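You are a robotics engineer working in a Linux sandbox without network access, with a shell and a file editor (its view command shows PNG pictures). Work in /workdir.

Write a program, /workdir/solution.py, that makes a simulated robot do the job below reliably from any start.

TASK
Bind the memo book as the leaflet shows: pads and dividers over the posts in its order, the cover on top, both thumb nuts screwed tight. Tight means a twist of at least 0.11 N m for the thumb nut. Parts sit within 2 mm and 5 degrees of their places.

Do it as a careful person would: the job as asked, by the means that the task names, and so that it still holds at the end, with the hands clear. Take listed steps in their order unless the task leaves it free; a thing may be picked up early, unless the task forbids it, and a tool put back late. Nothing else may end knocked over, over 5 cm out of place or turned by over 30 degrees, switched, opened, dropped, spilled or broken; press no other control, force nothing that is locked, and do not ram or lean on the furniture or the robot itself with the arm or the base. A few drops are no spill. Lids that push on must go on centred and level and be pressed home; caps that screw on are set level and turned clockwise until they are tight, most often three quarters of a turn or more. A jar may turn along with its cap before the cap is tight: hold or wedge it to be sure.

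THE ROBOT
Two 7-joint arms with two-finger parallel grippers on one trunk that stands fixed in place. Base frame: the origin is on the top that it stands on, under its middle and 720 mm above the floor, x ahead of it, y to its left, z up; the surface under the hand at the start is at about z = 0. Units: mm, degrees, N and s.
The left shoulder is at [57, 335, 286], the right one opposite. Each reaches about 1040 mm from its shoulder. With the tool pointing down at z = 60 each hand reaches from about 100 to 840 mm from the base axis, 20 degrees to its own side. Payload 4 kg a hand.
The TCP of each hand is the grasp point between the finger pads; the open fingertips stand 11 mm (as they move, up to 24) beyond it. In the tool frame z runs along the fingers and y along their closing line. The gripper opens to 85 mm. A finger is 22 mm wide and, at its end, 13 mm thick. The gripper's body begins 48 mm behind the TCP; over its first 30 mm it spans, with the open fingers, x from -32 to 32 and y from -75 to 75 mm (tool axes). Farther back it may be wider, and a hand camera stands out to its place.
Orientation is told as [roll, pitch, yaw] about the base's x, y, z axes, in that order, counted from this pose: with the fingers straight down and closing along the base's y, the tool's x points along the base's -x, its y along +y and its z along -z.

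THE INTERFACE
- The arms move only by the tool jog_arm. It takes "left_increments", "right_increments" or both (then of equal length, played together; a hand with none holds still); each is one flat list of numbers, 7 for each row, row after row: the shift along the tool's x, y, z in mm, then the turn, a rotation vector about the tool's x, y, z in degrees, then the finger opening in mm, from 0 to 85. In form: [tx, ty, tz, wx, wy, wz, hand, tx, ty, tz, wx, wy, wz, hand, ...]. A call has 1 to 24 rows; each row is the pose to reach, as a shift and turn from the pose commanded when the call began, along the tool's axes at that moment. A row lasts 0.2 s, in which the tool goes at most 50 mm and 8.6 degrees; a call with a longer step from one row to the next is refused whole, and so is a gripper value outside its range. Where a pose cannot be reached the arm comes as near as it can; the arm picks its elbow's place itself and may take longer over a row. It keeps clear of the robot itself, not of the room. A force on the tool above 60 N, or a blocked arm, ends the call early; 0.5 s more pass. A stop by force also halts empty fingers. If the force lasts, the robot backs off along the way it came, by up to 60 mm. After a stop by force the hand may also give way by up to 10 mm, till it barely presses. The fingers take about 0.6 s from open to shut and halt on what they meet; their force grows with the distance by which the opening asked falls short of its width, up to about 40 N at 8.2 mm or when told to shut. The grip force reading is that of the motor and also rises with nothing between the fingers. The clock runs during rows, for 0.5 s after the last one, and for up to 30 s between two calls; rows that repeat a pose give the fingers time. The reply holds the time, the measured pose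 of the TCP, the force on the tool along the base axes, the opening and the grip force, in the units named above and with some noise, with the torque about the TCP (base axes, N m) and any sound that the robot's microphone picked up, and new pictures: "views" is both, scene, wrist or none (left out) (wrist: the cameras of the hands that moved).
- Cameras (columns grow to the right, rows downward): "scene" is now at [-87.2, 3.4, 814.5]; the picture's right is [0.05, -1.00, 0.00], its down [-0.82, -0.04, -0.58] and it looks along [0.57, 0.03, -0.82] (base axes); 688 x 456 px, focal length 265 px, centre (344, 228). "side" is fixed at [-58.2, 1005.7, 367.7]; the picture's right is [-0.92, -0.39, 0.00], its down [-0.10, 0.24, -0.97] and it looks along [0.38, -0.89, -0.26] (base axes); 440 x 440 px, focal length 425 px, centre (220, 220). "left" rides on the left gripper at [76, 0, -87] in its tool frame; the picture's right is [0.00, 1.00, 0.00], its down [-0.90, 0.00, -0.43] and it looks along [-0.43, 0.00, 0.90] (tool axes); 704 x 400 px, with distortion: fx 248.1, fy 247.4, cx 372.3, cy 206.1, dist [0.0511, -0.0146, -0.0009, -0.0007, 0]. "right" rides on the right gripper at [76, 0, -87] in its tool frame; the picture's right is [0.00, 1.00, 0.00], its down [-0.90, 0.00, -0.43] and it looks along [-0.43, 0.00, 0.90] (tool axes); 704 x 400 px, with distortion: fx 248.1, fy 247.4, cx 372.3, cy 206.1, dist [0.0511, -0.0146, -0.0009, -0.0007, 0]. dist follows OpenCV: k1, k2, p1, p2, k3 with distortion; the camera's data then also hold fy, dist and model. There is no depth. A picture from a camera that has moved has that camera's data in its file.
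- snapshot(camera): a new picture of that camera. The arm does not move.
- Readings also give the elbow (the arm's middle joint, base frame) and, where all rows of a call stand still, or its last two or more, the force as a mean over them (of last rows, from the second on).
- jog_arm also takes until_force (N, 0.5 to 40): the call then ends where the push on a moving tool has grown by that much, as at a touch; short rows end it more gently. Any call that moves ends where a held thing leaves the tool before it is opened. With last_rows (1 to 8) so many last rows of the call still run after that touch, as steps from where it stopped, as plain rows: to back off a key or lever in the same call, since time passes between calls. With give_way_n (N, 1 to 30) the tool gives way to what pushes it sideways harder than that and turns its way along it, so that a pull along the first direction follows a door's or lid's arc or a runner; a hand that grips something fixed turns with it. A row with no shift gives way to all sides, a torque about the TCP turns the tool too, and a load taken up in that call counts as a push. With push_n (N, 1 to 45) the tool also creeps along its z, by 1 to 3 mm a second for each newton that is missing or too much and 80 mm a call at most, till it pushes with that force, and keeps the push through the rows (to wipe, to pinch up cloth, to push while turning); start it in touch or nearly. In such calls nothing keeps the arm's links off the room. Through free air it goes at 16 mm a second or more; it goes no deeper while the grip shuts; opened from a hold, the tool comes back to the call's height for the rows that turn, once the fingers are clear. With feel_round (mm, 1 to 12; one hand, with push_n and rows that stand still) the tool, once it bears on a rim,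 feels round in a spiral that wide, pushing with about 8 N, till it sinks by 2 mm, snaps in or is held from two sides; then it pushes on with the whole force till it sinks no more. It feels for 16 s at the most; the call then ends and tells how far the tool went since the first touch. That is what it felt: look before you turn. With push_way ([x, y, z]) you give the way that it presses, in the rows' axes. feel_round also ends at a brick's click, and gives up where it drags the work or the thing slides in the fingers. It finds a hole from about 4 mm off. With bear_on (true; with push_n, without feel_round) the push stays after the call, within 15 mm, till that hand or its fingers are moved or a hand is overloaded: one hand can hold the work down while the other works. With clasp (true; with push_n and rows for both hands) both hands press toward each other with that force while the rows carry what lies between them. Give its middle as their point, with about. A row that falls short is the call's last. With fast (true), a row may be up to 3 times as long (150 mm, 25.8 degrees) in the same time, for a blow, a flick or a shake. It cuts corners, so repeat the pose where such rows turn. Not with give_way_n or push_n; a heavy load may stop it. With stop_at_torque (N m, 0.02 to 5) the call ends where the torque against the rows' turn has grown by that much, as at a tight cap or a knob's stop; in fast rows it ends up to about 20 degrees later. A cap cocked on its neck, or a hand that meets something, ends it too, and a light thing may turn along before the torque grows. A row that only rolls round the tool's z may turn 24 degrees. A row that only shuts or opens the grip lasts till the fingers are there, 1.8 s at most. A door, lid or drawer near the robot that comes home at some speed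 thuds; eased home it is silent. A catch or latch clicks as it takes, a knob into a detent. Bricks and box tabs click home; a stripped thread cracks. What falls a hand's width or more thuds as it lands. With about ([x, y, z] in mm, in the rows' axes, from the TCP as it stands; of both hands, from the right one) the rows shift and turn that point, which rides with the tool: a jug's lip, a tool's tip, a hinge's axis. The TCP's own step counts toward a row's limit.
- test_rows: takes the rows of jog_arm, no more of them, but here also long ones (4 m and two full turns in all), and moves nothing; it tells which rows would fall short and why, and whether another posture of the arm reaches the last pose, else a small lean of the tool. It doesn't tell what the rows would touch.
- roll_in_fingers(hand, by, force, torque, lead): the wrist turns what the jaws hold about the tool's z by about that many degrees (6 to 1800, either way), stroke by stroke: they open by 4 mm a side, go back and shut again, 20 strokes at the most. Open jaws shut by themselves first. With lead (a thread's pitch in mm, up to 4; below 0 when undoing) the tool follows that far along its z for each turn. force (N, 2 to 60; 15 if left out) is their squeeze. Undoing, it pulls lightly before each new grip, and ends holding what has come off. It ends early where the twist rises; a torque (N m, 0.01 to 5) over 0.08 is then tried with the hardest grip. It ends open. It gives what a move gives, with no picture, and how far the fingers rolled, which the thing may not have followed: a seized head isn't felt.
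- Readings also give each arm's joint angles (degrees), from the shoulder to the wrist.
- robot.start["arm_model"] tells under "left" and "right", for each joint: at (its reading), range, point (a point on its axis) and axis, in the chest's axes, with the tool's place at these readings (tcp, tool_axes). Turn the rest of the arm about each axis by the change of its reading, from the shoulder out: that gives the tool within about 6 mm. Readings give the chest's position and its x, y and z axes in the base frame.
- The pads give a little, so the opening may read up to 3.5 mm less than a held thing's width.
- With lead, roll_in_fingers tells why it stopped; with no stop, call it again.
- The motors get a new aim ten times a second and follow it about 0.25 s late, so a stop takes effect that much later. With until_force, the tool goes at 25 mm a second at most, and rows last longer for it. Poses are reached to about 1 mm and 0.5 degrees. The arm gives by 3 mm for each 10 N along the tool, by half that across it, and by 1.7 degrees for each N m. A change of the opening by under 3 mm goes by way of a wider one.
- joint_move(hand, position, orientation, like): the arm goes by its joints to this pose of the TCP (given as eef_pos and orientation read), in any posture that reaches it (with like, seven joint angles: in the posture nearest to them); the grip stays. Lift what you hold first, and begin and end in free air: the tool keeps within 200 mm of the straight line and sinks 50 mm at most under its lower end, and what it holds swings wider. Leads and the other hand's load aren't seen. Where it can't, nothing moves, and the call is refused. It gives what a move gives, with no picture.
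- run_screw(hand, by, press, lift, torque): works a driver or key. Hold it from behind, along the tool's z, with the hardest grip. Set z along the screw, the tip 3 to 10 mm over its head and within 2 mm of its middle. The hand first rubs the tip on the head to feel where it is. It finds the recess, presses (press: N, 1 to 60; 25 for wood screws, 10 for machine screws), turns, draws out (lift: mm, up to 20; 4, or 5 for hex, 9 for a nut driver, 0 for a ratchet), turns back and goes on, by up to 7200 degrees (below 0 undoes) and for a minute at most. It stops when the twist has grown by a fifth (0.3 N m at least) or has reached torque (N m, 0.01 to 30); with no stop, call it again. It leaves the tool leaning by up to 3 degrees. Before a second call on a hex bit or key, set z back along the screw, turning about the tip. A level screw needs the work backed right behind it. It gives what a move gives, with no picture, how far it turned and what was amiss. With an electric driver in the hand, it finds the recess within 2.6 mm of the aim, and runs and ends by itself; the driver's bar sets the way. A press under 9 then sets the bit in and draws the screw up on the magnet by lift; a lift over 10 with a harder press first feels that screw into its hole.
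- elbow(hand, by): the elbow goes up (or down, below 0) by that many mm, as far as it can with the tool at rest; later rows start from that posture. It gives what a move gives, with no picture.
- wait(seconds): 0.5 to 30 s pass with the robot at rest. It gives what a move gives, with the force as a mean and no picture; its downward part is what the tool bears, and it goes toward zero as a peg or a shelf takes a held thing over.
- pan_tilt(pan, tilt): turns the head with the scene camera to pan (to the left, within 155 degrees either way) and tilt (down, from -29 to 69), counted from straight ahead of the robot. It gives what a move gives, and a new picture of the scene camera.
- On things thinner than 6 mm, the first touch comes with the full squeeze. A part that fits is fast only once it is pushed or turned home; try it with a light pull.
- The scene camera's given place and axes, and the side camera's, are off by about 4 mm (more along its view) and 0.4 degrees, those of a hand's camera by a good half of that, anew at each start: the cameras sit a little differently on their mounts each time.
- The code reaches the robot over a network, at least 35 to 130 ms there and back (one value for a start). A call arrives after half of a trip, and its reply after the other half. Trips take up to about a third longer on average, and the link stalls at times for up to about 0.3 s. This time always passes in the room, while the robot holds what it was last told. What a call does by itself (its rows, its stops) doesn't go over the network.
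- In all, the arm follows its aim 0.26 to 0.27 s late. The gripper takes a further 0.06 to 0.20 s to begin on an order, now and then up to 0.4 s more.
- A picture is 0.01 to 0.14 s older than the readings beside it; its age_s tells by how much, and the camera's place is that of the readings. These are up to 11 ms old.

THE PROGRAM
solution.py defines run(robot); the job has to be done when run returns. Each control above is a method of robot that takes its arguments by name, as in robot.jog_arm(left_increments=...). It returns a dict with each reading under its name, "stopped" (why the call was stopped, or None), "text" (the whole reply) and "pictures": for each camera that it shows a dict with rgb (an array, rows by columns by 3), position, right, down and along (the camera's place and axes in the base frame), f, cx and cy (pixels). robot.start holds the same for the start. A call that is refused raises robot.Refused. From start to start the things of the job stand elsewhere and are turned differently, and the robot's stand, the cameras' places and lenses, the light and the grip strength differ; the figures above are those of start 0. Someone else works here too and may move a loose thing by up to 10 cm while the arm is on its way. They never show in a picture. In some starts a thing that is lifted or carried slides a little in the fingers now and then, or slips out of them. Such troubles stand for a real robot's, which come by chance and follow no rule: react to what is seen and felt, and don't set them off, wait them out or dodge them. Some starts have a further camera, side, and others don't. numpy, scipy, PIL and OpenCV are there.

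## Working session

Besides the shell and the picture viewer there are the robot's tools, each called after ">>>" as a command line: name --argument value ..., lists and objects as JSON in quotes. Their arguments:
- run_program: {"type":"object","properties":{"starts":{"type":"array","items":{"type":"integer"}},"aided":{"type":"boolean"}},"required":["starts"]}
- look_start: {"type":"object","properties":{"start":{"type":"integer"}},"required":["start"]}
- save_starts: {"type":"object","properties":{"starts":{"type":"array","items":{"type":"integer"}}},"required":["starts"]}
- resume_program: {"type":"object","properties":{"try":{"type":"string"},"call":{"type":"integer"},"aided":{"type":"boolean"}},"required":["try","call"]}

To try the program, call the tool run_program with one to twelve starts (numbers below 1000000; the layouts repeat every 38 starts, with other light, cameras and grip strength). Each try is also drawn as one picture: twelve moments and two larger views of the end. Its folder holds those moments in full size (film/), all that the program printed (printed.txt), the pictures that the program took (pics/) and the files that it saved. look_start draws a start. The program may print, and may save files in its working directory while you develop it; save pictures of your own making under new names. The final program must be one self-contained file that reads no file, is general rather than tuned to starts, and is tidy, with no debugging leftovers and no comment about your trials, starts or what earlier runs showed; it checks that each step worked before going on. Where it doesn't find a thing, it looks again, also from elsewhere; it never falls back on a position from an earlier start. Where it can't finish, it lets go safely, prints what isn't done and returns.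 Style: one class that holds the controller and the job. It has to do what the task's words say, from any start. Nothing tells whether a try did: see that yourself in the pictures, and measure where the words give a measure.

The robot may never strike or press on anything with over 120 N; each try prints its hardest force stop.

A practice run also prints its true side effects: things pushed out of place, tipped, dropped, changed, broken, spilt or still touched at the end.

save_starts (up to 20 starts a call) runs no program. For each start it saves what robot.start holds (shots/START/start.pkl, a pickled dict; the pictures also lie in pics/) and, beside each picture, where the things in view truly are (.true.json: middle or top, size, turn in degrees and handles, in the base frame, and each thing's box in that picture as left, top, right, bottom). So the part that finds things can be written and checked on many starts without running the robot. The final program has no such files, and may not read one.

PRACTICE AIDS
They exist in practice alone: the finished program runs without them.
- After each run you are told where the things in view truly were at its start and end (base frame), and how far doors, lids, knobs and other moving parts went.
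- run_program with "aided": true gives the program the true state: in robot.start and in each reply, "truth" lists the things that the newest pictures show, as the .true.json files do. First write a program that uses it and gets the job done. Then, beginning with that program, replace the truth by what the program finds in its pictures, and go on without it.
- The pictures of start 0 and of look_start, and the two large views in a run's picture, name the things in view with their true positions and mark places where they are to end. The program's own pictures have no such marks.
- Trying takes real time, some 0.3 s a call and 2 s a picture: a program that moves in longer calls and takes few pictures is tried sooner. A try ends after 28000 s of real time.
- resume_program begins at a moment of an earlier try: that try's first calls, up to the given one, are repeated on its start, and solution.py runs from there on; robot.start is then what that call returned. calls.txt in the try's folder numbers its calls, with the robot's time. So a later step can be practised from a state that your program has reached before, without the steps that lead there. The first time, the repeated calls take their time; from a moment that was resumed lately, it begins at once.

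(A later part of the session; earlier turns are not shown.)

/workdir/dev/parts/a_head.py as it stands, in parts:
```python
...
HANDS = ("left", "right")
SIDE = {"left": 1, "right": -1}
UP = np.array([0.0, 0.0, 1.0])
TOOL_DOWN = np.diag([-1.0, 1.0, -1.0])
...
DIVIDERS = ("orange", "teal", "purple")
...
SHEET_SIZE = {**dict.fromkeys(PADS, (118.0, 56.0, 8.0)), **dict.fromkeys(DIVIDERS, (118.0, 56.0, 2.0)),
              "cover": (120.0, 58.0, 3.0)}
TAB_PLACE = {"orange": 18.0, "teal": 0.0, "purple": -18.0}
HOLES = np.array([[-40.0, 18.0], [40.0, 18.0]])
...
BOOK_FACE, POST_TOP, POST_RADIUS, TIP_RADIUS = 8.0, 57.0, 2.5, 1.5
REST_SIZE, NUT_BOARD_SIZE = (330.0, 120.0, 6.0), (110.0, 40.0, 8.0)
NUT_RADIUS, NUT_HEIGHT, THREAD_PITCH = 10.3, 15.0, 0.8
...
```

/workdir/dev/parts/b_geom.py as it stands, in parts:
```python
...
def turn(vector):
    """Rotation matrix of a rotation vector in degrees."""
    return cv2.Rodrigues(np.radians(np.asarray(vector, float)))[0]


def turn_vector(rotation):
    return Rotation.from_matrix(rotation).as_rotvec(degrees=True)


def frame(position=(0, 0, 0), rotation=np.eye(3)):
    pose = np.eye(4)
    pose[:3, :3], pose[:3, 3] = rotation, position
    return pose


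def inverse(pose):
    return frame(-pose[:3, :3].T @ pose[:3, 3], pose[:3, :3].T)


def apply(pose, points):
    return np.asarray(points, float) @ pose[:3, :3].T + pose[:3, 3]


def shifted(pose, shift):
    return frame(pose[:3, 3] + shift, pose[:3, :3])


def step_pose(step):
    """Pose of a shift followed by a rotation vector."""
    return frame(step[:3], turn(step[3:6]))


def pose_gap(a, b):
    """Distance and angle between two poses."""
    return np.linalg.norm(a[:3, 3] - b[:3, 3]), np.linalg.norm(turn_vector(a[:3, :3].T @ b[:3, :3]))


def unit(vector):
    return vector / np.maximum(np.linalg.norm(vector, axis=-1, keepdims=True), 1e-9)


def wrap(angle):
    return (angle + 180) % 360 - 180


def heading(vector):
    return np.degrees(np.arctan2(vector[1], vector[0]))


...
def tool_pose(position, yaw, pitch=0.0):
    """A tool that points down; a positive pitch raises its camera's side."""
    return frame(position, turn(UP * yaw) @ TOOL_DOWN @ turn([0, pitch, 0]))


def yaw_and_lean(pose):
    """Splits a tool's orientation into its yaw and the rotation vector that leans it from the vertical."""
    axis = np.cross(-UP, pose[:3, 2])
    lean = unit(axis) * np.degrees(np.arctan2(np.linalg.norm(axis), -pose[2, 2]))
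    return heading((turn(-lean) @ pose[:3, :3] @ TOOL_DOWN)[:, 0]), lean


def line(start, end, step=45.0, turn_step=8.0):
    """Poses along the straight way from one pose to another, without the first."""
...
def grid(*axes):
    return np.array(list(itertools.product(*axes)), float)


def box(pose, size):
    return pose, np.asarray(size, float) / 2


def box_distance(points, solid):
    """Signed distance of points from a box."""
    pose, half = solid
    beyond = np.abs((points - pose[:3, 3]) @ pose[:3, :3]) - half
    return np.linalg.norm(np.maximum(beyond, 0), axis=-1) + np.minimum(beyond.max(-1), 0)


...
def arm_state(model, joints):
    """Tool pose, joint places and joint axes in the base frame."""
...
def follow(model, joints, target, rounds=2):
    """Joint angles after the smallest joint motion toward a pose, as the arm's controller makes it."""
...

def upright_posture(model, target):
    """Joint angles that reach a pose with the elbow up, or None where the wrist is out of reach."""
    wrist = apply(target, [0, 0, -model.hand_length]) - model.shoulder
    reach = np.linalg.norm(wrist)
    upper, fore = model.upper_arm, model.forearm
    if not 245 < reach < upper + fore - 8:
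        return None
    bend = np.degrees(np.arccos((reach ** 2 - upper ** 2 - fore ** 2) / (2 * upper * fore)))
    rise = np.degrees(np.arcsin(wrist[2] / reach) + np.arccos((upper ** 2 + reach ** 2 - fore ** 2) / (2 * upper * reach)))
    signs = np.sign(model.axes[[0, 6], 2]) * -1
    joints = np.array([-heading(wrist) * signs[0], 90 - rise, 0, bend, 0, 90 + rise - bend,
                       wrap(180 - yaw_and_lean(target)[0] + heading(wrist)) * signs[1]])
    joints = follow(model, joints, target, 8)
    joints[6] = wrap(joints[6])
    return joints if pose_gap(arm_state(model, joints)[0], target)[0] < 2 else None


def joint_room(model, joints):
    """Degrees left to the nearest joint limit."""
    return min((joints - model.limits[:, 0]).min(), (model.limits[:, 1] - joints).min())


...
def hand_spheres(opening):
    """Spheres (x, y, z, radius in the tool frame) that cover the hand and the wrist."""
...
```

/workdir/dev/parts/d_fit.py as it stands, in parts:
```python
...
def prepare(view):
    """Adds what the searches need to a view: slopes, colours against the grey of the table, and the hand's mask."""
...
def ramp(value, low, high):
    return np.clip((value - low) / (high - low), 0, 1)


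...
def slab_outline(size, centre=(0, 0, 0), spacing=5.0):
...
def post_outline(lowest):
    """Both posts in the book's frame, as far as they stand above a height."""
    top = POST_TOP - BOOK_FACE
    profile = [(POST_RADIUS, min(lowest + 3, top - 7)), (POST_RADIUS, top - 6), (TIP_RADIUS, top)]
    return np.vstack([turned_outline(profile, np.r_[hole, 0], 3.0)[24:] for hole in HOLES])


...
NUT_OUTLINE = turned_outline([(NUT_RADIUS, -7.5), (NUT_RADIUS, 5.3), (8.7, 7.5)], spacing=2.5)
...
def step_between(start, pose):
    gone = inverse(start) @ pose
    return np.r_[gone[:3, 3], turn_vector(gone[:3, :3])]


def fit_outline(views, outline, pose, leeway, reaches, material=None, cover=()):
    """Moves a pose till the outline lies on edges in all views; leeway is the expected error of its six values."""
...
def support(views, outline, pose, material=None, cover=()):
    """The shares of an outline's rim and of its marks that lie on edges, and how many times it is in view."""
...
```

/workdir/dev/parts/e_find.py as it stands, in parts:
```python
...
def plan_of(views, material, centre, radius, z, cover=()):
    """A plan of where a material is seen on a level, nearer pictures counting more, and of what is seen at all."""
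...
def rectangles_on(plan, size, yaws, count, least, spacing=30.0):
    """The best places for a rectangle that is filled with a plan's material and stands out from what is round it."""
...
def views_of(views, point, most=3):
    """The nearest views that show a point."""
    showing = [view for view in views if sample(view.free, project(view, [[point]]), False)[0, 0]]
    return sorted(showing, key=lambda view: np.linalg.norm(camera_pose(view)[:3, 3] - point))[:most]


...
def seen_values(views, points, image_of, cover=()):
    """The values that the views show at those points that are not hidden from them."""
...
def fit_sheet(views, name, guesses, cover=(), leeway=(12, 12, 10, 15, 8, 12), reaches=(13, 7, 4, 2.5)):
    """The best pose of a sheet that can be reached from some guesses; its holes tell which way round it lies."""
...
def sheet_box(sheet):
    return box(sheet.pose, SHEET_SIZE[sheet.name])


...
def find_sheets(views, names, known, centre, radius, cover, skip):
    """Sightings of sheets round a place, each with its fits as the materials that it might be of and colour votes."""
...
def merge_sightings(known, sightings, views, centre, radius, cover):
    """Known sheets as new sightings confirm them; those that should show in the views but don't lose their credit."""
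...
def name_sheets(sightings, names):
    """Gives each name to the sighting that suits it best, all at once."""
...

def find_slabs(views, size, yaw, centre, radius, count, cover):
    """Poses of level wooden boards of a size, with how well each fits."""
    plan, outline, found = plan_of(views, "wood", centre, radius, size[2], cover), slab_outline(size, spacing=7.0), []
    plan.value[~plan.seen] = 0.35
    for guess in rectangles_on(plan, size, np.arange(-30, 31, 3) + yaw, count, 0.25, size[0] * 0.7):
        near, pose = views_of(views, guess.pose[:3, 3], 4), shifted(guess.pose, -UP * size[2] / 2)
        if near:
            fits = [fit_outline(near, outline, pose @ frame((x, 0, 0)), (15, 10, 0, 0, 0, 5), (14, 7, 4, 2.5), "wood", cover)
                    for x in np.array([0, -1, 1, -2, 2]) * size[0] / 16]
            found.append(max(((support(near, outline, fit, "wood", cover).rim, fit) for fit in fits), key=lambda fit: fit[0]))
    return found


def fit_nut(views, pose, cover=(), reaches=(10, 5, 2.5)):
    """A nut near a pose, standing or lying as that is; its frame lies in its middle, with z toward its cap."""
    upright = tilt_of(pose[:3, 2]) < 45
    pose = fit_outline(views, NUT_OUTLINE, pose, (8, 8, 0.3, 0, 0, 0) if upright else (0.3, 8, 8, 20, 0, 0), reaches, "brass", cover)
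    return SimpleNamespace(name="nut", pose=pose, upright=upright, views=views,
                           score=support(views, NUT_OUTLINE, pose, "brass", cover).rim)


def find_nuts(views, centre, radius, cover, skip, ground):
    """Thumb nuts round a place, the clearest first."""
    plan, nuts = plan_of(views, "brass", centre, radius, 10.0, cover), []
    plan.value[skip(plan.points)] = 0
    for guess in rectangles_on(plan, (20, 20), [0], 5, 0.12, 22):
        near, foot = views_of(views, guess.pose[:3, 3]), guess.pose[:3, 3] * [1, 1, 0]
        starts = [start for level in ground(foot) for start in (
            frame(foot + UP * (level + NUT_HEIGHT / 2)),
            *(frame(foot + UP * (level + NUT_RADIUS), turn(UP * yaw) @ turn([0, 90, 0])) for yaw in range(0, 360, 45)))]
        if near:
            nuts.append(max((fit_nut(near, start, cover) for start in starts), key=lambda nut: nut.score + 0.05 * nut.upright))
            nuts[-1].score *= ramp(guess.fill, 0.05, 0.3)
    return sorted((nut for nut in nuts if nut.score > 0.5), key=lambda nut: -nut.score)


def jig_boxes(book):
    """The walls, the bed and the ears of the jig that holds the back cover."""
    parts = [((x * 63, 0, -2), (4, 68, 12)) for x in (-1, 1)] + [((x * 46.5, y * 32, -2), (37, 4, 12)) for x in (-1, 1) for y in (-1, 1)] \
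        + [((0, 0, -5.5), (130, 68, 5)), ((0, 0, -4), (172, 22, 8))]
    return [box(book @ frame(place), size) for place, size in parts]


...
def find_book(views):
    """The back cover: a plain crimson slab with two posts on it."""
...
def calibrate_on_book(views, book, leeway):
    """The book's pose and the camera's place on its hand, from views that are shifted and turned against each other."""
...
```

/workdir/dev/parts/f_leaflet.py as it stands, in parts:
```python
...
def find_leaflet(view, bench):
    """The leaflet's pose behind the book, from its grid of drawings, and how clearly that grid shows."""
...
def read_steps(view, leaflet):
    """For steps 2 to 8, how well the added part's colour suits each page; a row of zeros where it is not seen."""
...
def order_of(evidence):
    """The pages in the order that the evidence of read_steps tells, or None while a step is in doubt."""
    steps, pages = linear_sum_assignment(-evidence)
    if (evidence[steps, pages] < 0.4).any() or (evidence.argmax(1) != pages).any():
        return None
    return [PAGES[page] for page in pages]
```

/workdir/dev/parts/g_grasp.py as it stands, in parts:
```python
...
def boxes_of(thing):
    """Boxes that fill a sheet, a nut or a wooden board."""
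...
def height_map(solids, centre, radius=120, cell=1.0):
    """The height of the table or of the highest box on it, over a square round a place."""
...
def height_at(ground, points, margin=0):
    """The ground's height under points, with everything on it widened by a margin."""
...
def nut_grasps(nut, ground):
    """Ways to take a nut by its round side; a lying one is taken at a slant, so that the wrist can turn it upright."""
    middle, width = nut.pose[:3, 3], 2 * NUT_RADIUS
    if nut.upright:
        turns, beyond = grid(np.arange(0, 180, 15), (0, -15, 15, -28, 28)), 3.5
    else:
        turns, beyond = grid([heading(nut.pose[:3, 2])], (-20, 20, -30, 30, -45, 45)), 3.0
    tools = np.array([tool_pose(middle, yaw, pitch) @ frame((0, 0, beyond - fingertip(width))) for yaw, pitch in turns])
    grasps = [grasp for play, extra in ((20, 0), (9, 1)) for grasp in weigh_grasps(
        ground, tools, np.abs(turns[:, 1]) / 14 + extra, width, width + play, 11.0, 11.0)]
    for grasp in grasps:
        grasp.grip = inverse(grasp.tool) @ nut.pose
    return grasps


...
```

```bash
cd /workdir/dev/parts; cat > m_motion.py <<'EOF'


class MemoBinder:
    """Holds the controller, what is known of the bench, and the job."""

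    def __init__(self, robot):
        self.robot = robot
        self.state = robot.start
        self.arms = {hand: self.read_arm_model(hand) for hand in HANDS}
        self.mounts = {hand: inverse(self.pose(hand)) @ self.stated_camera(self.state["pictures"][hand]) for hand in HANDS}
        self.opening = dict.fromkeys(HANDS, 85.0)
        self.active = None
        self.book = self.bench = self.leaflet = None
        self.sheets, self.nuts, self.boards = {}, [], []
        self.held, self.last_places, self.misses = None, {}, []
        self.bound, self.started, self.tight = [], [], []

    # ---------------------------------------------------------------------------------------------------- readings

    def pose(self, hand):
        rotation = Rotation.from_euler("xyz", self.state[f"{hand}_orientation"], degrees=True).as_matrix()
        return frame(self.state[f"{hand}_eef_pos"], rotation @ TOOL_DOWN)

    def joints(self, hand):
        return np.array(self.state[f"{hand}_joint angles"], float)

    def width(self, hand):
        return self.state[f"{hand}_gripper_width"]

    def force(self, hand):
        return np.array(self.state[f"{hand}_ft_force"], float)

    def read_arm_model(self, hand):
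        told = self.state["arm_model"][hand]
        points = np.array(told["point"], float)
        chest = frame(self.state["chest position"], np.array(self.state["chest axes"], float).T)
        tool = frame(told["tcp"], Rotation.from_matrix(np.array(told["tool_axes"], float).T).as_matrix())
        return SimpleNamespace(points=points, axes=unit(np.array(told["axis"], float)), at=np.array(told["at"], float),
                               limits=np.array(told["range"], float), chest=chest, tool=tool,
                               shoulder=apply(chest, [*points[0, :2], points[1, 2]]),
                               upper_arm=np.linalg.norm(points[3] - points[1]),
                               forearm=np.linalg.norm(points[5] - points[3]),
                               hand_length=np.linalg.norm(tool[:3, 3] - points[5]))

    @staticmethod
    def stated_camera(picture):
        axes = np.array([picture["right"], picture["down"], picture["along"]], float).T
        return frame(picture["position"], Rotation.from_matrix(axes).as_matrix())

    def view(self, camera):
        """The newest picture of a camera, with its place and lens."""
        if camera not in self.state["pictures"]:
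            self.call("snapshot", camera=camera)
        picture = self.state["pictures"][camera]
        lens = np.array([[picture["f"], 0, picture["cx"]], [0, picture.get("fy", picture["f"]), picture["cy"]], [0, 0, 1]])
        view = SimpleNamespace(rgb=np.ascontiguousarray(picture["rgb"], np.uint8), lens=lens, camera=camera,
                               dist=np.array(picture.get("dist", np.zeros(5)), float),
                               tool=self.stated_camera(picture), mount=np.eye(4), opening=None)
        if camera in HANDS:
            view.tool, view.mount, view.opening = self.pose(camera), self.mounts[camera], self.width(camera)
        return prepare(view)

    # ------------------------------------------------------------------------------------------------------ moving

    def call(self, control, **arguments):
        """Uses a control and keeps its readings; a refusal counts as a stop."""
        try:
            reply = getattr(self.robot, control)(**arguments)
        except self.robot.Refused as refusal:
            return {"stopped": "refused", "text": str(refusal)}
        self.state = reply if "left_eef_pos" in reply else {**self.state, "pictures": reply["pictures"]}
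        return reply

    def rows(self, hand, poses):
        """Rows for a hand's poses; their rotation vectors run on past half a turn."""
        back, rows, last = inverse(self.pose(hand)), [], np.zeros(3)
        for step in (back @ pose for pose in poses):
            vector = turn_vector(step[:3, :3])
            last = min((vector, vector - 360 * unit(vector)), key=lambda option: np.linalg.norm(option - last))
            rows += [*step[:3, 3], *last, self.opening[hand]]
        return {f"{hand}_increments": [float(value) for value in rows]}

    def jog(self, hand, poses, opening=None, hold=0, look=False, **options):
        """Moves a hand through poses and tells whether it got to the last one."""
        if opening is not None:
            self.opening[hand] = float(np.clip(opening, 0, 85))
        poses = list(poses) + [poses[-1]] * hold
        for first in range(0, len(poses), 20):
            part = line(self.pose(hand), poses[first], 49, 8.5) + poses[first + 1:first + 20]
            pictures = {"views": "wrist"} if look and first + 20 >= len(poses) else {}
            reply = self.call("jog_arm", **self.rows(hand, part), **pictures, **options)
            distance, angle = pose_gap(self.pose(hand), part[-1])
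            if reply["stopped"] or distance > 8 or angle > 4:
                return False
        return True

    def move(self, hand, target, step=45.0, **options):
        return self.jog(hand, line(self.pose(hand), target, step), **options)

    def align(self, hand, target, **options):
        """Goes to a pose nearby and trims away what the arm falls short by."""
        for _ in range(3):
            if not self.move(hand, target, 20, hold=1, **options):
                return False
            distance, angle = pose_gap(self.pose(hand), target)
            if distance < 0.35 and angle < 0.25:
                break
        return True

    def creep(self, hand, target, force, slow=8.0):
        """Goes to a pose, slowly over the last part, and tells whether it got there without a touch."""
        start = self.pose(hand)
        way = target[:3, 3] - start[:3, 3]
        near = shifted(target, -unit(way) * slow)
        poses = line(start, near, 4.5) + line(near, target, 1.3) if np.linalg.norm(way) > slow + 2 else line(start, target, 1.3)
        return self.jog(hand, poses, until_force=force)

    def set_opening(self, hand, opening):
        return self.jog(hand, [self.pose(hand)], opening=opening, hold=1)

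    def raise_elbow(self, hand):
        """Brings an elbow that has swung aside back up."""
        upright = upright_posture(self.arms[hand], self.pose(hand))
        if upright is None or joint_room(self.arms[hand], upright) < 3:
            return
        elbows = [arm_state(self.arms[hand], joints)[1][3] for joints in (self.joints(hand), upright)]
        if np.linalg.norm(elbows[1] - elbows[0]) > 70 and abs(upright[6] - self.joints(hand)[6]) < 150:
            self.call("elbow", hand=hand, by=float(max(elbows[1][2] - elbows[0][2], 5) + 5))

    # ------------------------------------------------------------------------------------------- planning the ways

    def cards(self):
        """Boxes for the leaflet and the card beside it, with the room behind them."""
        leaflet, span = (self.bench @ frame((150, 0, 0)), 510) if self.leaflet is None else (self.leaflet, 424)
        return [box(leaflet @ CARD_LEAN @ frame((100, 0, 148)), (204, span, 302)),
                box(self.bench @ frame((198, 610, 0)) @ CARD_LEAN @ frame((100, 0, 160)), (204, 226, 324))]

    def tall_things(self):
        """Boxes for what even the arm's links can meet: the camera's mast, the walls and the cards."""
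        mast = box(frame((-45, 0, 450), turn([0, -8, 0])), (44, 44, 720))
        if self.bench is None:
            return [mast]
        return [mast, box(self.bench @ frame((540, 0, 400)), (200, 3000, 1600)),
                box(self.bench @ frame((0, -720, 400)), (3000, 200, 1600)), *self.cards()]

    def room(self):
        """Boxes for all that a hand keeps clear of on its ways."""
        beads = [] if self.bench is None else [box(self.bench @ frame((10, 570, 15)), (154, 104, 30))]
        return [*self.tall_things(), *beads, box(frame((0, 0, 25)), (86, 86, 50)), box(frame((0, 0, 85)), (144, 60, 60)),
                *[box(frame((*arm.shoulder[:2], 160)), (90, 90, 320)) for arm in self.arms.values()]]

    def rehearse(self, hand, poses, body):
        """Whether a way keeps the joints off their limits, and the hand and the links off the room."""
        arm, joints, room = self.arms[hand], self.joints(hand), self.room()
        if clearance(poses, body, room) < min(4.0, clearance(poses[:1], body, room) - 1):
            return False
        least, links = min(2.5, joint_room(arm, joints) - 0.3), []
        for pose in poses:
            joints = follow(arm, joints, pose)
            if joint_room(arm, joints) < least or joints[3] < 14:
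                return False
            links.append(link_spheres(arm, joints))
        return clearance([np.eye(4)], np.vstack(links), self.tall_things()) > min(
            5.0, clearance([np.eye(4)], links[0], self.tall_things()) - 1)

    def crossing(self, hand, start, goal, spin, via):
        """A way between two poses that turns the tool by spin and bends round the arm's own shoulder."""
        arm = self.arms[hand]
        (yaw, lean), goal_lean = yaw_and_lean(start), yaw_and_lean(goal)[1]
        corners = np.array([start[:3, 3], *via, goal[:3, 3]])
        along = np.r_[0, np.cumsum(np.linalg.norm(np.diff(corners, axis=0), axis=1) + 1e-6)]
        count = int(np.ceil(max(along[-1] / 44, np.hypot(spin, np.linalg.norm(goal_lean - lean)) / 7.8, 1)))
        nearest = min(230, *[np.linalg.norm((corner - arm.shoulder)[:2]) - 1 for corner in corners[[0, -1]]])
        poses = [start]
        for u in np.arange(1, count) / count:
            place = [np.interp(u * along[-1], along, corners[:, axis]) for axis in range(3)]
            pose = frame(place, turn(lean + (goal_lean - lean) * u) @ turn(UP * (yaw + spin * u)) @ TOOL_DOWN)
            outward = unit((pose[:3, 3] - arm.shoulder) * [1, 1, 0] + [1e-3, 0, 0])
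            while wrist_reach(arm, pose) < 262 or np.linalg.norm((pose[:3, 3] - arm.shoulder)[:2]) < nearest:
                pose = shifted(pose, outward * 4)
            poses += line(poses[-1], pose, 48, 8.4)
        return poses[1:] + line(poses[-1], goal, 48, 8.4)

    def ways(self, hand, goal, height, body):
        """Yields rehearsed ways that rise to a height, cross and come down."""
        arm, start = self.arms[hand], self.pose(hand)
        short = wrap(yaw_and_lean(goal)[0] - yaw_and_lean(start)[0])
        sweep = heading(goal[:3, 3] - arm.shoulder) - heading(start[:3, 3] - arm.shoulder)
        spins = [spin for spin in (short, short - 360 * np.sign(short))
                 if abs(self.joints(hand)[6] + arm.axes[6, 2] * (spin - sweep) * 0.75) < 185]
        for rise, detour in itertools.product((0, 70, 160), (False, True)):
            first, last = (shifted(pose, UP * max(0, height + rise - pose[2, 3])) for pose in (start, goal))
            via = [(270, *pose[1:3, 3]) for pose in (first, last)] if detour else []
            for spin in spins:
                poses = (line(start, first) if first[2, 3] > start[2, 3] else []) \
                    + self.crossing(hand, first, last, spin, via) + (line(last, goal) if last[2, 3] > goal[2, 3] else [])
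                if self.rehearse(hand, [start] + poses, body):
                    yield poses

    def robot_agrees(self, hand, poses):
        """Asks the robot whether it can follow a way; it knows its own body best."""
        picked = [poses[i] for i in np.unique(np.linspace(0, len(poses) - 1, 24).round().astype(int))]
        try:
            return "would fall short" not in self.robot.test_rows(**self.rows(hand, picked))["text"]
        except self.robot.Refused:
            return False

    def travel(self, hand, goal, height=105.0, load=np.zeros((0, 4)), opening=None, look=False):
        """Goes to a pose through free air."""
        body = np.vstack([hand_spheres(max(self.width(hand), opening or 0)), load])
        for poses in itertools.islice(self.ways(hand, goal, height, body), 5):
            if self.robot_agrees(hand, poses):
                return self.jog(hand, poses, opening=opening, hold=int(look), look=look)
        return False

    def reachable(self, hand, pose, opening=85.0):
        """Whether a hand can take a pose with its elbow up, clear of its limits and of the room."""
        arm = self.arms[hand]
        if not within_reach(arm, pose) or clearance([pose], hand_spheres(opening), self.room()) < 6:
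            return False
        joints = upright_posture(arm, pose)
        return joints is not None and joint_room(arm, joints) > 3 and abs(joints[6]) < 167 and joints[3] > 16 \
            and clearance([np.eye(4)], link_spheres(arm, joints), self.tall_things()) > 6

    def park(self, hand):
        """Takes a hand out of the other one's way, to its own side."""
        shoulder = self.arms[hand].shoulder
        y = SIDE[hand] * (300.0 if self.bench is None else max(300.0, SIDE[hand] * self.bench[1, 3] + 380))
        x = shoulder[0] + max(130.0, np.sqrt(max(0.0, 320 ** 2 - (y - shoulder[1]) ** 2)))
        if np.linalg.norm(self.pose(hand)[:3, 3] - [x, y, 260]) < 30:
            return
        self.raise_elbow(hand)
        outward = heading([x - shoulder[0], y - shoulder[1]])
        swing = wrap(yaw_and_lean(self.pose(hand))[0] - heading(self.pose(hand)[:3, 3] - shoulder) - 180)
        any(self.travel(hand, tool_pose((x, y, 260), outward + 180 + option), height=130) for option in (np.clip(swing, -120, 120), 0))

    def take_turn(self, hand):
        self.park("left" if hand == "right" else "right")
        self.raise_elbow(hand)
        self.active = hand

    def hands_by_reach(self, place):
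        """Both hands, first the one that works more easily at a place."""
        def effort(hand):
            return abs(np.linalg.norm((place - self.arms[hand].shoulder)[:2]) - 400) - 80 * (hand == self.active)
        return sorted(HANDS, key=effort)

    def viewpoints(self, hand, target, distance, shifts, yaw):
        """Yields sets of tool poses from which the hand's camera sees a point, those nearest to a yaw first."""
        ranked = sorted((abs(wrap(turned)) / 2.5 + extra + more, yaw + turned, pitch, far) for turned in range(0, 360, 30)
                        for pitch, extra in ((0, 0), (15, 20), (-18, 25), (30, 80)) for far, more in ((1, 0), (1.3, 35), (1.7, 110)))
        for _, yaw, pitch, far in ranked:
            aim = self.mounts[hand][:3, 3] + distance * far * (turn([0, -19, 0]) @ UP)
            poses = [tool_pose(target, yaw, pitch) @ frame(-aim + [0, shift * far, 0]) for shift in shifts]
            if all(pose[2, 3] > 85 and self.reachable(hand, pose) for pose in poses):
                yield sorted(poses, key=lambda pose: pose_gap(pose, self.pose(hand))[0])

    def look_at(self, hand, target, distance=200.0, shifts=(55.0, -55.0), yaw=None):
        """Pictures of a point from places side by side; none where the hand cannot get there."""
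        yaw = yaw_and_lean(self.pose(hand))[0] if yaw is None else yaw
        for poses in itertools.islice(self.viewpoints(hand, np.array(target, float), distance, shifts, yaw), 6):
            self.take_turn(hand)
            views = []
            for pose in poses:
                if not self.travel(hand, pose, opening=85, look=True):
                    break
                views.append(self.view(hand))
            if len(views) == len(poses):
                return views
        return []

    def look_with_either(self, target, *details, first=None):
        hands = sorted(self.hands_by_reach(np.array(target, float)), key=lambda hand: hand != first)
        return next(filter(None, (self.look_at(hand, target, *details) for hand in hands)), [])
EOF
python - <<'EOF'
s=open('b_geom.py').read()
s=s.replace('''def upright_posture(model, target):
    """Joint angles that reach a pose with the elbow up, or None where the wrist is out of reach."""
    wrist = apply(target, [0, 0, -model.hand_length]) - model.shoulder
    reach = np.linalg.norm(wrist)
    upper, fore = model.upper_arm, model.forearm
    if not 245 < reach < upper + fore - 8:
        return None
''','''def wrist_reach(model, tool):
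    return np.linalg.norm(tool[:3, 3] - tool[:3, 2] * model.hand_length - model.shoulder)


def within_reach(model, tool):
    return 245 < wrist_reach(model, tool) < model.upper_arm + model.forearm - 8


def upright_posture(model, target):
    """Joint angles that reach a pose with the elbow up, or None where the wrist is out of reach."""
    if not within_reach(model, target):
        return None
    wrist = apply(target, [0, 0, -model.hand_length]) - model.shoulder
    reach, upper, fore = np.linalg.norm(wrist), model.upper_arm, model.forearm
''')
s=s.rstrip('\n')+'''


def link_spheres(model, joints):
    """Spheres on the elbow and on the middles of the upper arm and the forearm, in the base frame."""
    shoulder, elbow, wrist = arm_state(model, joints)[1][[1, 3, 5]]
    return np.array([(*elbow, 62), (*(elbow + wrist) / 2, 55), (*(elbow + shoulder) / 2, 60)])


def clearance(poses, spheres, solids):
    """The least gap between boxes and spheres that ride on a frame through some poses."""
    centres = np.array([apply(pose, spheres[:, :3]) for pose in poses])
    return min((box_distance(centres, solid) - spheres[:, 3]).min() for solid in solids)
'''
open('b_geom.py','w').write(s)
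s=open('g_grasp.py').read()
s=s.replace('''        turns, beyond = grid([heading(nut.pose[:3, 2])], (-20, 20, -30, 30, -45, 45)), 3.0
''','''        turns, beyond = grid([heading(nut.pose[:3, 2])], (-20, -30, -40, -50)), 3.0
''')
s+='''

def level_pitch(grip):
    """The tool's pitch at which a held sheet's length is level, or a held nut upright."""
    return np.degrees(np.arctan2(grip[0, 2], -grip[2, 2]))


def fit_held(view, name, guess):
    """A thing between the fingers, which may have slid or swung since it was last seen there."""
    if name == "nut":
        leeway, slips = (4, 4, 0.8, 1, 1, 0), [frame((x, 0, 0)) for x in (0, -6, 6)]
        poses = [fit_outline([view], NUT_OUTLINE, view.tool @ slip @ inverse(view.tool) @ guess, leeway, (8, 4, 2.5), "brass") for slip in slips]
        return max((SimpleNamespace(pose=pose, score=support([view], NUT_OUTLINE, pose, "brass").rim) for pose in poses), key=lambda fit: fit.score)
    near = fit_sheet([view], name, [guess], leeway=(4, 1, 3, 4, 4, 1), reaches=(6, 4, 2.5, 2.5))
    if near.score > 0.8:
        return near
    slips = [guess @ frame((x, 0, 0), turn([0, pitch, 0])) for x, pitch in itertools.product((0, -9, 9, -18, 18), (0, -10, 10))]
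    return max((near, fit_sheet([view], name, slips, leeway=(10, 1, 5, 8, 10, 1), reaches=(16, 8, 4, 2.5))), key=lambda fit: fit.score)
'''
open('g_grasp.py','w').write(s)
EOF
cat > n_world.py <<'EOF'

    # ---------------------------------------------------------------------------------------- what is on the bench

    def stack_top(self):
        return BOOK_FACE + sum(SHEET_SIZE[name][2] for name in self.bound)

    def on_post(self, post, bottom):
        """The pose of a nut on a post, with its underside at a height."""
        return self.book @ frame((*HOLES[post], bottom - BOOK_FACE + NUT_HEIGHT / 2))

    def on_posts(self, name, bottom):
        """The pose of a sheet on the posts, with its underside at a height."""
        return self.book @ frame((0, 0, bottom - BOOK_FACE + SHEET_SIZE[name][2] / 2))

    def book_boxes(self):
        """Boxes for the back cover with what is bound on it, its tabs and its nuts."""
        top = self.stack_top()
        tabs = [box(self.book @ frame((65.5, TAB_PLACE[name], top / 2 - BOOK_FACE)), (13, 18, top)) for name in self.bound if name in DIVIDERS]
        return [box(self.book @ frame((0, 0, top / 2 - BOOK_FACE)), (120, 58, top)), *tabs,
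                *(box(self.on_post(post, top), (22, 22, 26)) for post in self.started)]

    def loose_things(self):
        return [*self.sheets.values(), *self.nuts]

    def solids(self, but=(), book=True):
        """Boxes for all that lies on the table."""
        posts = [box(self.book @ frame((*hole, POST_TOP / 2 - BOOK_FACE)), (5, 5, POST_TOP)) for hole in HOLES]
        things = [thing for thing in self.boards + self.loose_things() if not any(thing is other for other in but)]
        return jig_boxes(self.book) + (posts + self.book_boxes() if book else []) + [solid for thing in things for solid in boxes_of(thing)]

    def off_the_bench(self, points):
        x, y, _ = np.moveaxis(apply(inverse(self.bench), points), -1, 0)
        return (x < -350) | (x > 440) | (y < -620) | (y > 515)

    def over_book(self, points, length=128, width=66):
        return (np.abs(apply(inverse(self.book), points)[..., :2]) < [length / 2, width / 2]).all(-1)

    def take_in(self, views, place, radius):
        """Updates what is known of the loose things and the boards round a place."""
        at_book = radius < 300 and self.over_book(place, 150, 110)
        centre = np.r_[place[:2], max(place[2], self.stack_top() + 4) if at_book else 15.0]
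        names, cover = [name for name in SHEET_SIZE if name not in self.bound], self.cards() + self.book_boxes()

        def skip(points):
            return self.off_the_bench(points) | (self.over_book(points) & (not at_book))

        known = list(self.sheets.values())
        sightings = find_sheets(views, names, known, centre, radius, cover, skip)
        self.sheets = name_sheets(merge_sightings(known, sightings, views, centre, radius, cover), names)
        cover += [sheet_box(sheet) for sheet in self.sheets.values()]
        self.track_boards(views, centre, radius, cover)
        self.track_nuts(views, centre, radius, cover, skip)

    def track_boards(self, views, centre, radius, cover):
        for name, size, yaw, count in (("rest", REST_SIZE, 0, 2), ("nut board", NUT_BOARD_SIZE, 90, 1)):
            known = [board for board in self.boards if board.name == name]
            for board in known:
                if box_distance(centre, box(board.pose, size)) < radius:
                    score, pose = fit_slab(views_of(views, board.pose[:3, 3], 4) or views, size, board.pose, cover)
                    board.pose = pose if score > 0.5 else board.pose
            if len(known) < count and radius > 300:
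                around = (centre, radius) if name == "rest" else (apply(self.bench, [110, 0, 0]), 130)
                found = [pose for score, pose in find_slabs(views, size, yaw, *around, count, cover) if score > 0.35]
                self.boards += [SimpleNamespace(name=name, pose=pose) for pose in found
                                if all(pose_gap(pose, board.pose)[0] > 120 for board in known)]

    def track_nuts(self, views, centre, radius, cover, skip):
        def levels(foot):
            return {0.0, float(height_at(height_map(self.solids(but=self.nuts), foot, 2), foot))}

        found = find_nuts(views, centre, radius, cover, skip, levels)
        for nut in self.nuts:
            place = nut.pose[:3, 3]
            if np.abs(place - centre)[:2].max() < radius - 20 and len(seen_values(views, place[None], lambda view: view.light, cover)):
                nut.score *= 0.6
        kept = [nut for nut in self.nuts if nut.score > 0.35 and all(pose_gap(nut.pose, new.pose)[0] > 18 for new in found)]
        self.nuts = sorted(kept + found, key=lambda nut: -nut.score)[:len(HOLES) - len(self.started)]

    # ---------------------------------------------------------------------------------------------- looking round

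    def find_the_book(self):
        for pan in (0, -40, 40, None):
            book = find_book([self.view(camera) for camera in ("scene", *HANDS)])
            if book.score > 0.45:
                self.book, self.bench = book.pose, frame(book.pose[:3, 3] * [1, 1, 0])
                return
            if pan is not None:
                for hand in HANDS:
                    self.park(hand)
                self.call("pan_tilt", pan=pan, tilt=58)
        raise RuntimeError("the back cover with the posts was not found")

    def calibrate(self, hand, leeway):
        """Measures the book and the camera's place on a hand together; tells whether that worked."""
        now = yaw_and_lean(self.pose(hand))[0]
        for yaws in ((90, -90), (180, 0), (135, -45)):
            views = [view for yaw in sorted(yaws, key=lambda yaw: abs(wrap(yaw - now)))
                     for view in self.look_at(hand, self.book[:3, 3] + UP * 10, 185, (65, -65), yaw)]
            if not views:
                return False
            fit = calibrate_on_book(views, self.book, leeway)
            if fit.score > 0.6:
                self.book, self.mounts[hand] = fit.book, fit.mount
                return True
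        return False

    def read_leaflet(self):
        """Finds the leaflet and returns the pages in its order."""
        middle, evidence = apply(self.bench, [275, 0, 115]), 0
        for distance, yaw, aside in ((330, 0, 0), (400, 0, 60), (380, 30, -60), (380, -30, 0)):
            for view in self.look_with_either(middle + [0, aside, 0], distance, (0,), yaw):
                leaflet = find_leaflet(view, self.bench)
                if leaflet.score > 0.45:
                    self.leaflet, evidence = leaflet.pose, evidence + read_steps(view, leaflet.pose)
                    if order_of(evidence):
                        return order_of(evidence)
        raise RuntimeError("the leaflet could not be read")

    def survey_views(self, hand):
        """Pictures from high up of a hand's half of the bench."""
        side = SIDE[hand]
        spots = (((150, 300), 0), ((-40, 30), 180 - 90 * side), ((-110, 300), 180))
        return [view for (x, y), yaw in spots for view in self.look_at(hand, apply(self.bench, [x, y * side, 0]), 360, (0,), yaw)]

    def all_found(self):
        return len(self.sheets) + len(self.bound) == len(SHEET_SIZE) and len(self.nuts) + len(self.started) == len(HOLES)

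    def sweep(self, found):
        """Looks over the bench closely, part by part, till something is found."""
        spots = [(x, y * side) for side in (SIDE[self.active], -SIDE[self.active])
                 for x, y in ((-150, 70), (40, 110), (290, 330), (60, 360), (-170, 340))]
        for spot in spots:
            if found():
                return
            place = apply(self.bench, [*spot, 0])
            views = self.look_with_either(place, 290, (70, -70))
            if views:
                self.take_in(views, place, 220)

    def search(self, name):
        """Looks for a thing round the place where it last was, then all over the bench."""
        place = self.last_places.get(name)
        for turned in () if place is None else (0, 90):
            views = self.look_with_either(place * [1, 1, 0], 290, (70, -70), yaw_and_lean(self.pose(self.active))[0] + turned)
            for centre in (place * [1, 1, 0], self.book[:3, 3]) if views else ():
                if self.wanted(name) is None and np.linalg.norm((centre - place)[:2]) < 250:
                    self.take_in(views, centre, 220)
            if self.wanted(name) is not None:
                return
        self.sweep(lambda: self.wanted(name) is not None)

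    def wanted(self, name):
        if name == "nut":
            return max(self.nuts, key=lambda nut: (nut.upright, nut.close, nut.score), default=None)
        return self.sheets.get(name)

    def inspect(self, thing, grasp, turned):
        """Takes a close look at a thing and at what lies round it, with the hand that is to take it."""
        place = thing.pose[:3, 3]
        yaw = (heading(thing.pose[:3, 0]) if grasp is None else yaw_and_lean(grasp.tool)[0]) + turned
        views = self.look_with_either(place, 200, (55, -55), yaw, first=grasp and grasp.hand)
        if views:
            self.take_in(views, place, 160)
        return views

    def measure_posts(self, view):
        """Follows the back cover, which has a little play in its jig."""
        posts = post_outline(self.stack_top() - BOOK_FACE)
        posts = posts[[not any(np.linalg.norm(point[:2] - HOLES[post]) < 9 for post in self.started) for point in posts]]
        pose = fit_outline([view], posts, self.book, (1, 1, 0, 0, 0, 0.5), (4, 2.5, 2.5))
        if support([view], posts, pose).rim > 0.55 and pose_gap(pose, self.book)[0] < 2.5:
            self.book = self.book @ step_pose(0.7 * step_between(self.book, pose))
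EOF
python - <<'EOF'
s=open('e_find.py').read()
a=s.index('def find_slabs'); b=s.index('def fit_nut')
s=s[:a]+'''def fit_slab(views, size, guess, cover):
    """How well a level wooden board fits near a pose, and where; its ends are often hidden, so it is tried along its length."""
    outline, fits = slab_outline(size, spacing=7.0), []
    for x in (0, -1, 1, -2, 2):
        pose = fit_outline(views, outline, guess @ frame((x * size[0] / 16, 0, 0)), (15, 10, 0, 0, 0, 5), (14, 7, 4, 2.5), "wood", cover)
        fits.append((support(views, outline, pose, "wood", cover).rim - 0.02 * abs(x), pose))
    return max(fits, key=lambda fit: fit[0])


def find_slabs(views, size, yaw, centre, radius, count, cover):
    """Level wooden boards of a size, as fit_slab tells them."""
    plan = plan_of(views, "wood", centre, radius, size[2], cover)
    plan.value[~plan.seen] = 0.35
    guesses = [shifted(guess.pose, -UP * size[2] / 2) for guess in rectangles_on(plan, size, np.arange(-30, 31, 3) + yaw, count, 0.25, size[0] * 0.7)]
    return [fit_slab(views_of(views, guess[:3, 3], 4) or views, size, guess, cover) for guess in guesses]


'''+s[b:]
s=s.replace('''    return SimpleNamespace(name="nut", pose=pose, upright=upright, views=views,
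''','''    return SimpleNamespace(name="nut", pose=pose, upright=upright,
''').replace('''            nuts[-1].score *= ramp(guess.fill, 0.05, 0.3)
''','''            nuts[-1].score *= ramp(guess.fill, 0.05, 0.3)
            nuts[-1].views = views
''')
open('e_find.py','w').write(s)
s=open('n_world.py').read()
s=s.replace('key=lambda nut: (nut.upright, nut.close, nut.score)','key=lambda nut: (nut.upright, nut.views is self.close_views, nut.score)')
s=s.replace('''        views = self.look_with_either(place, 200, (55, -55), yaw, first=grasp and grasp.hand)
        if views:
            self.take_in(views, place, 160)
        return views
''','''        self.close_views = self.look_with_either(place, 200, (55, -55), yaw, first=grasp and grasp.hand)
        if self.close_views:
            self.take_in(self.close_views, place, 160)
''')
open('n_world.py','w').write(s)
s=open('m_motion.py').read()
s=s.replace("self.sheets, self.nuts, self.boards = {}, [], []","self.sheets, self.nuts, self.boards, self.close_views = {}, [], [], []")
open('m_motion.py','w').write(s)
EOF
```

```text
(no output)
```

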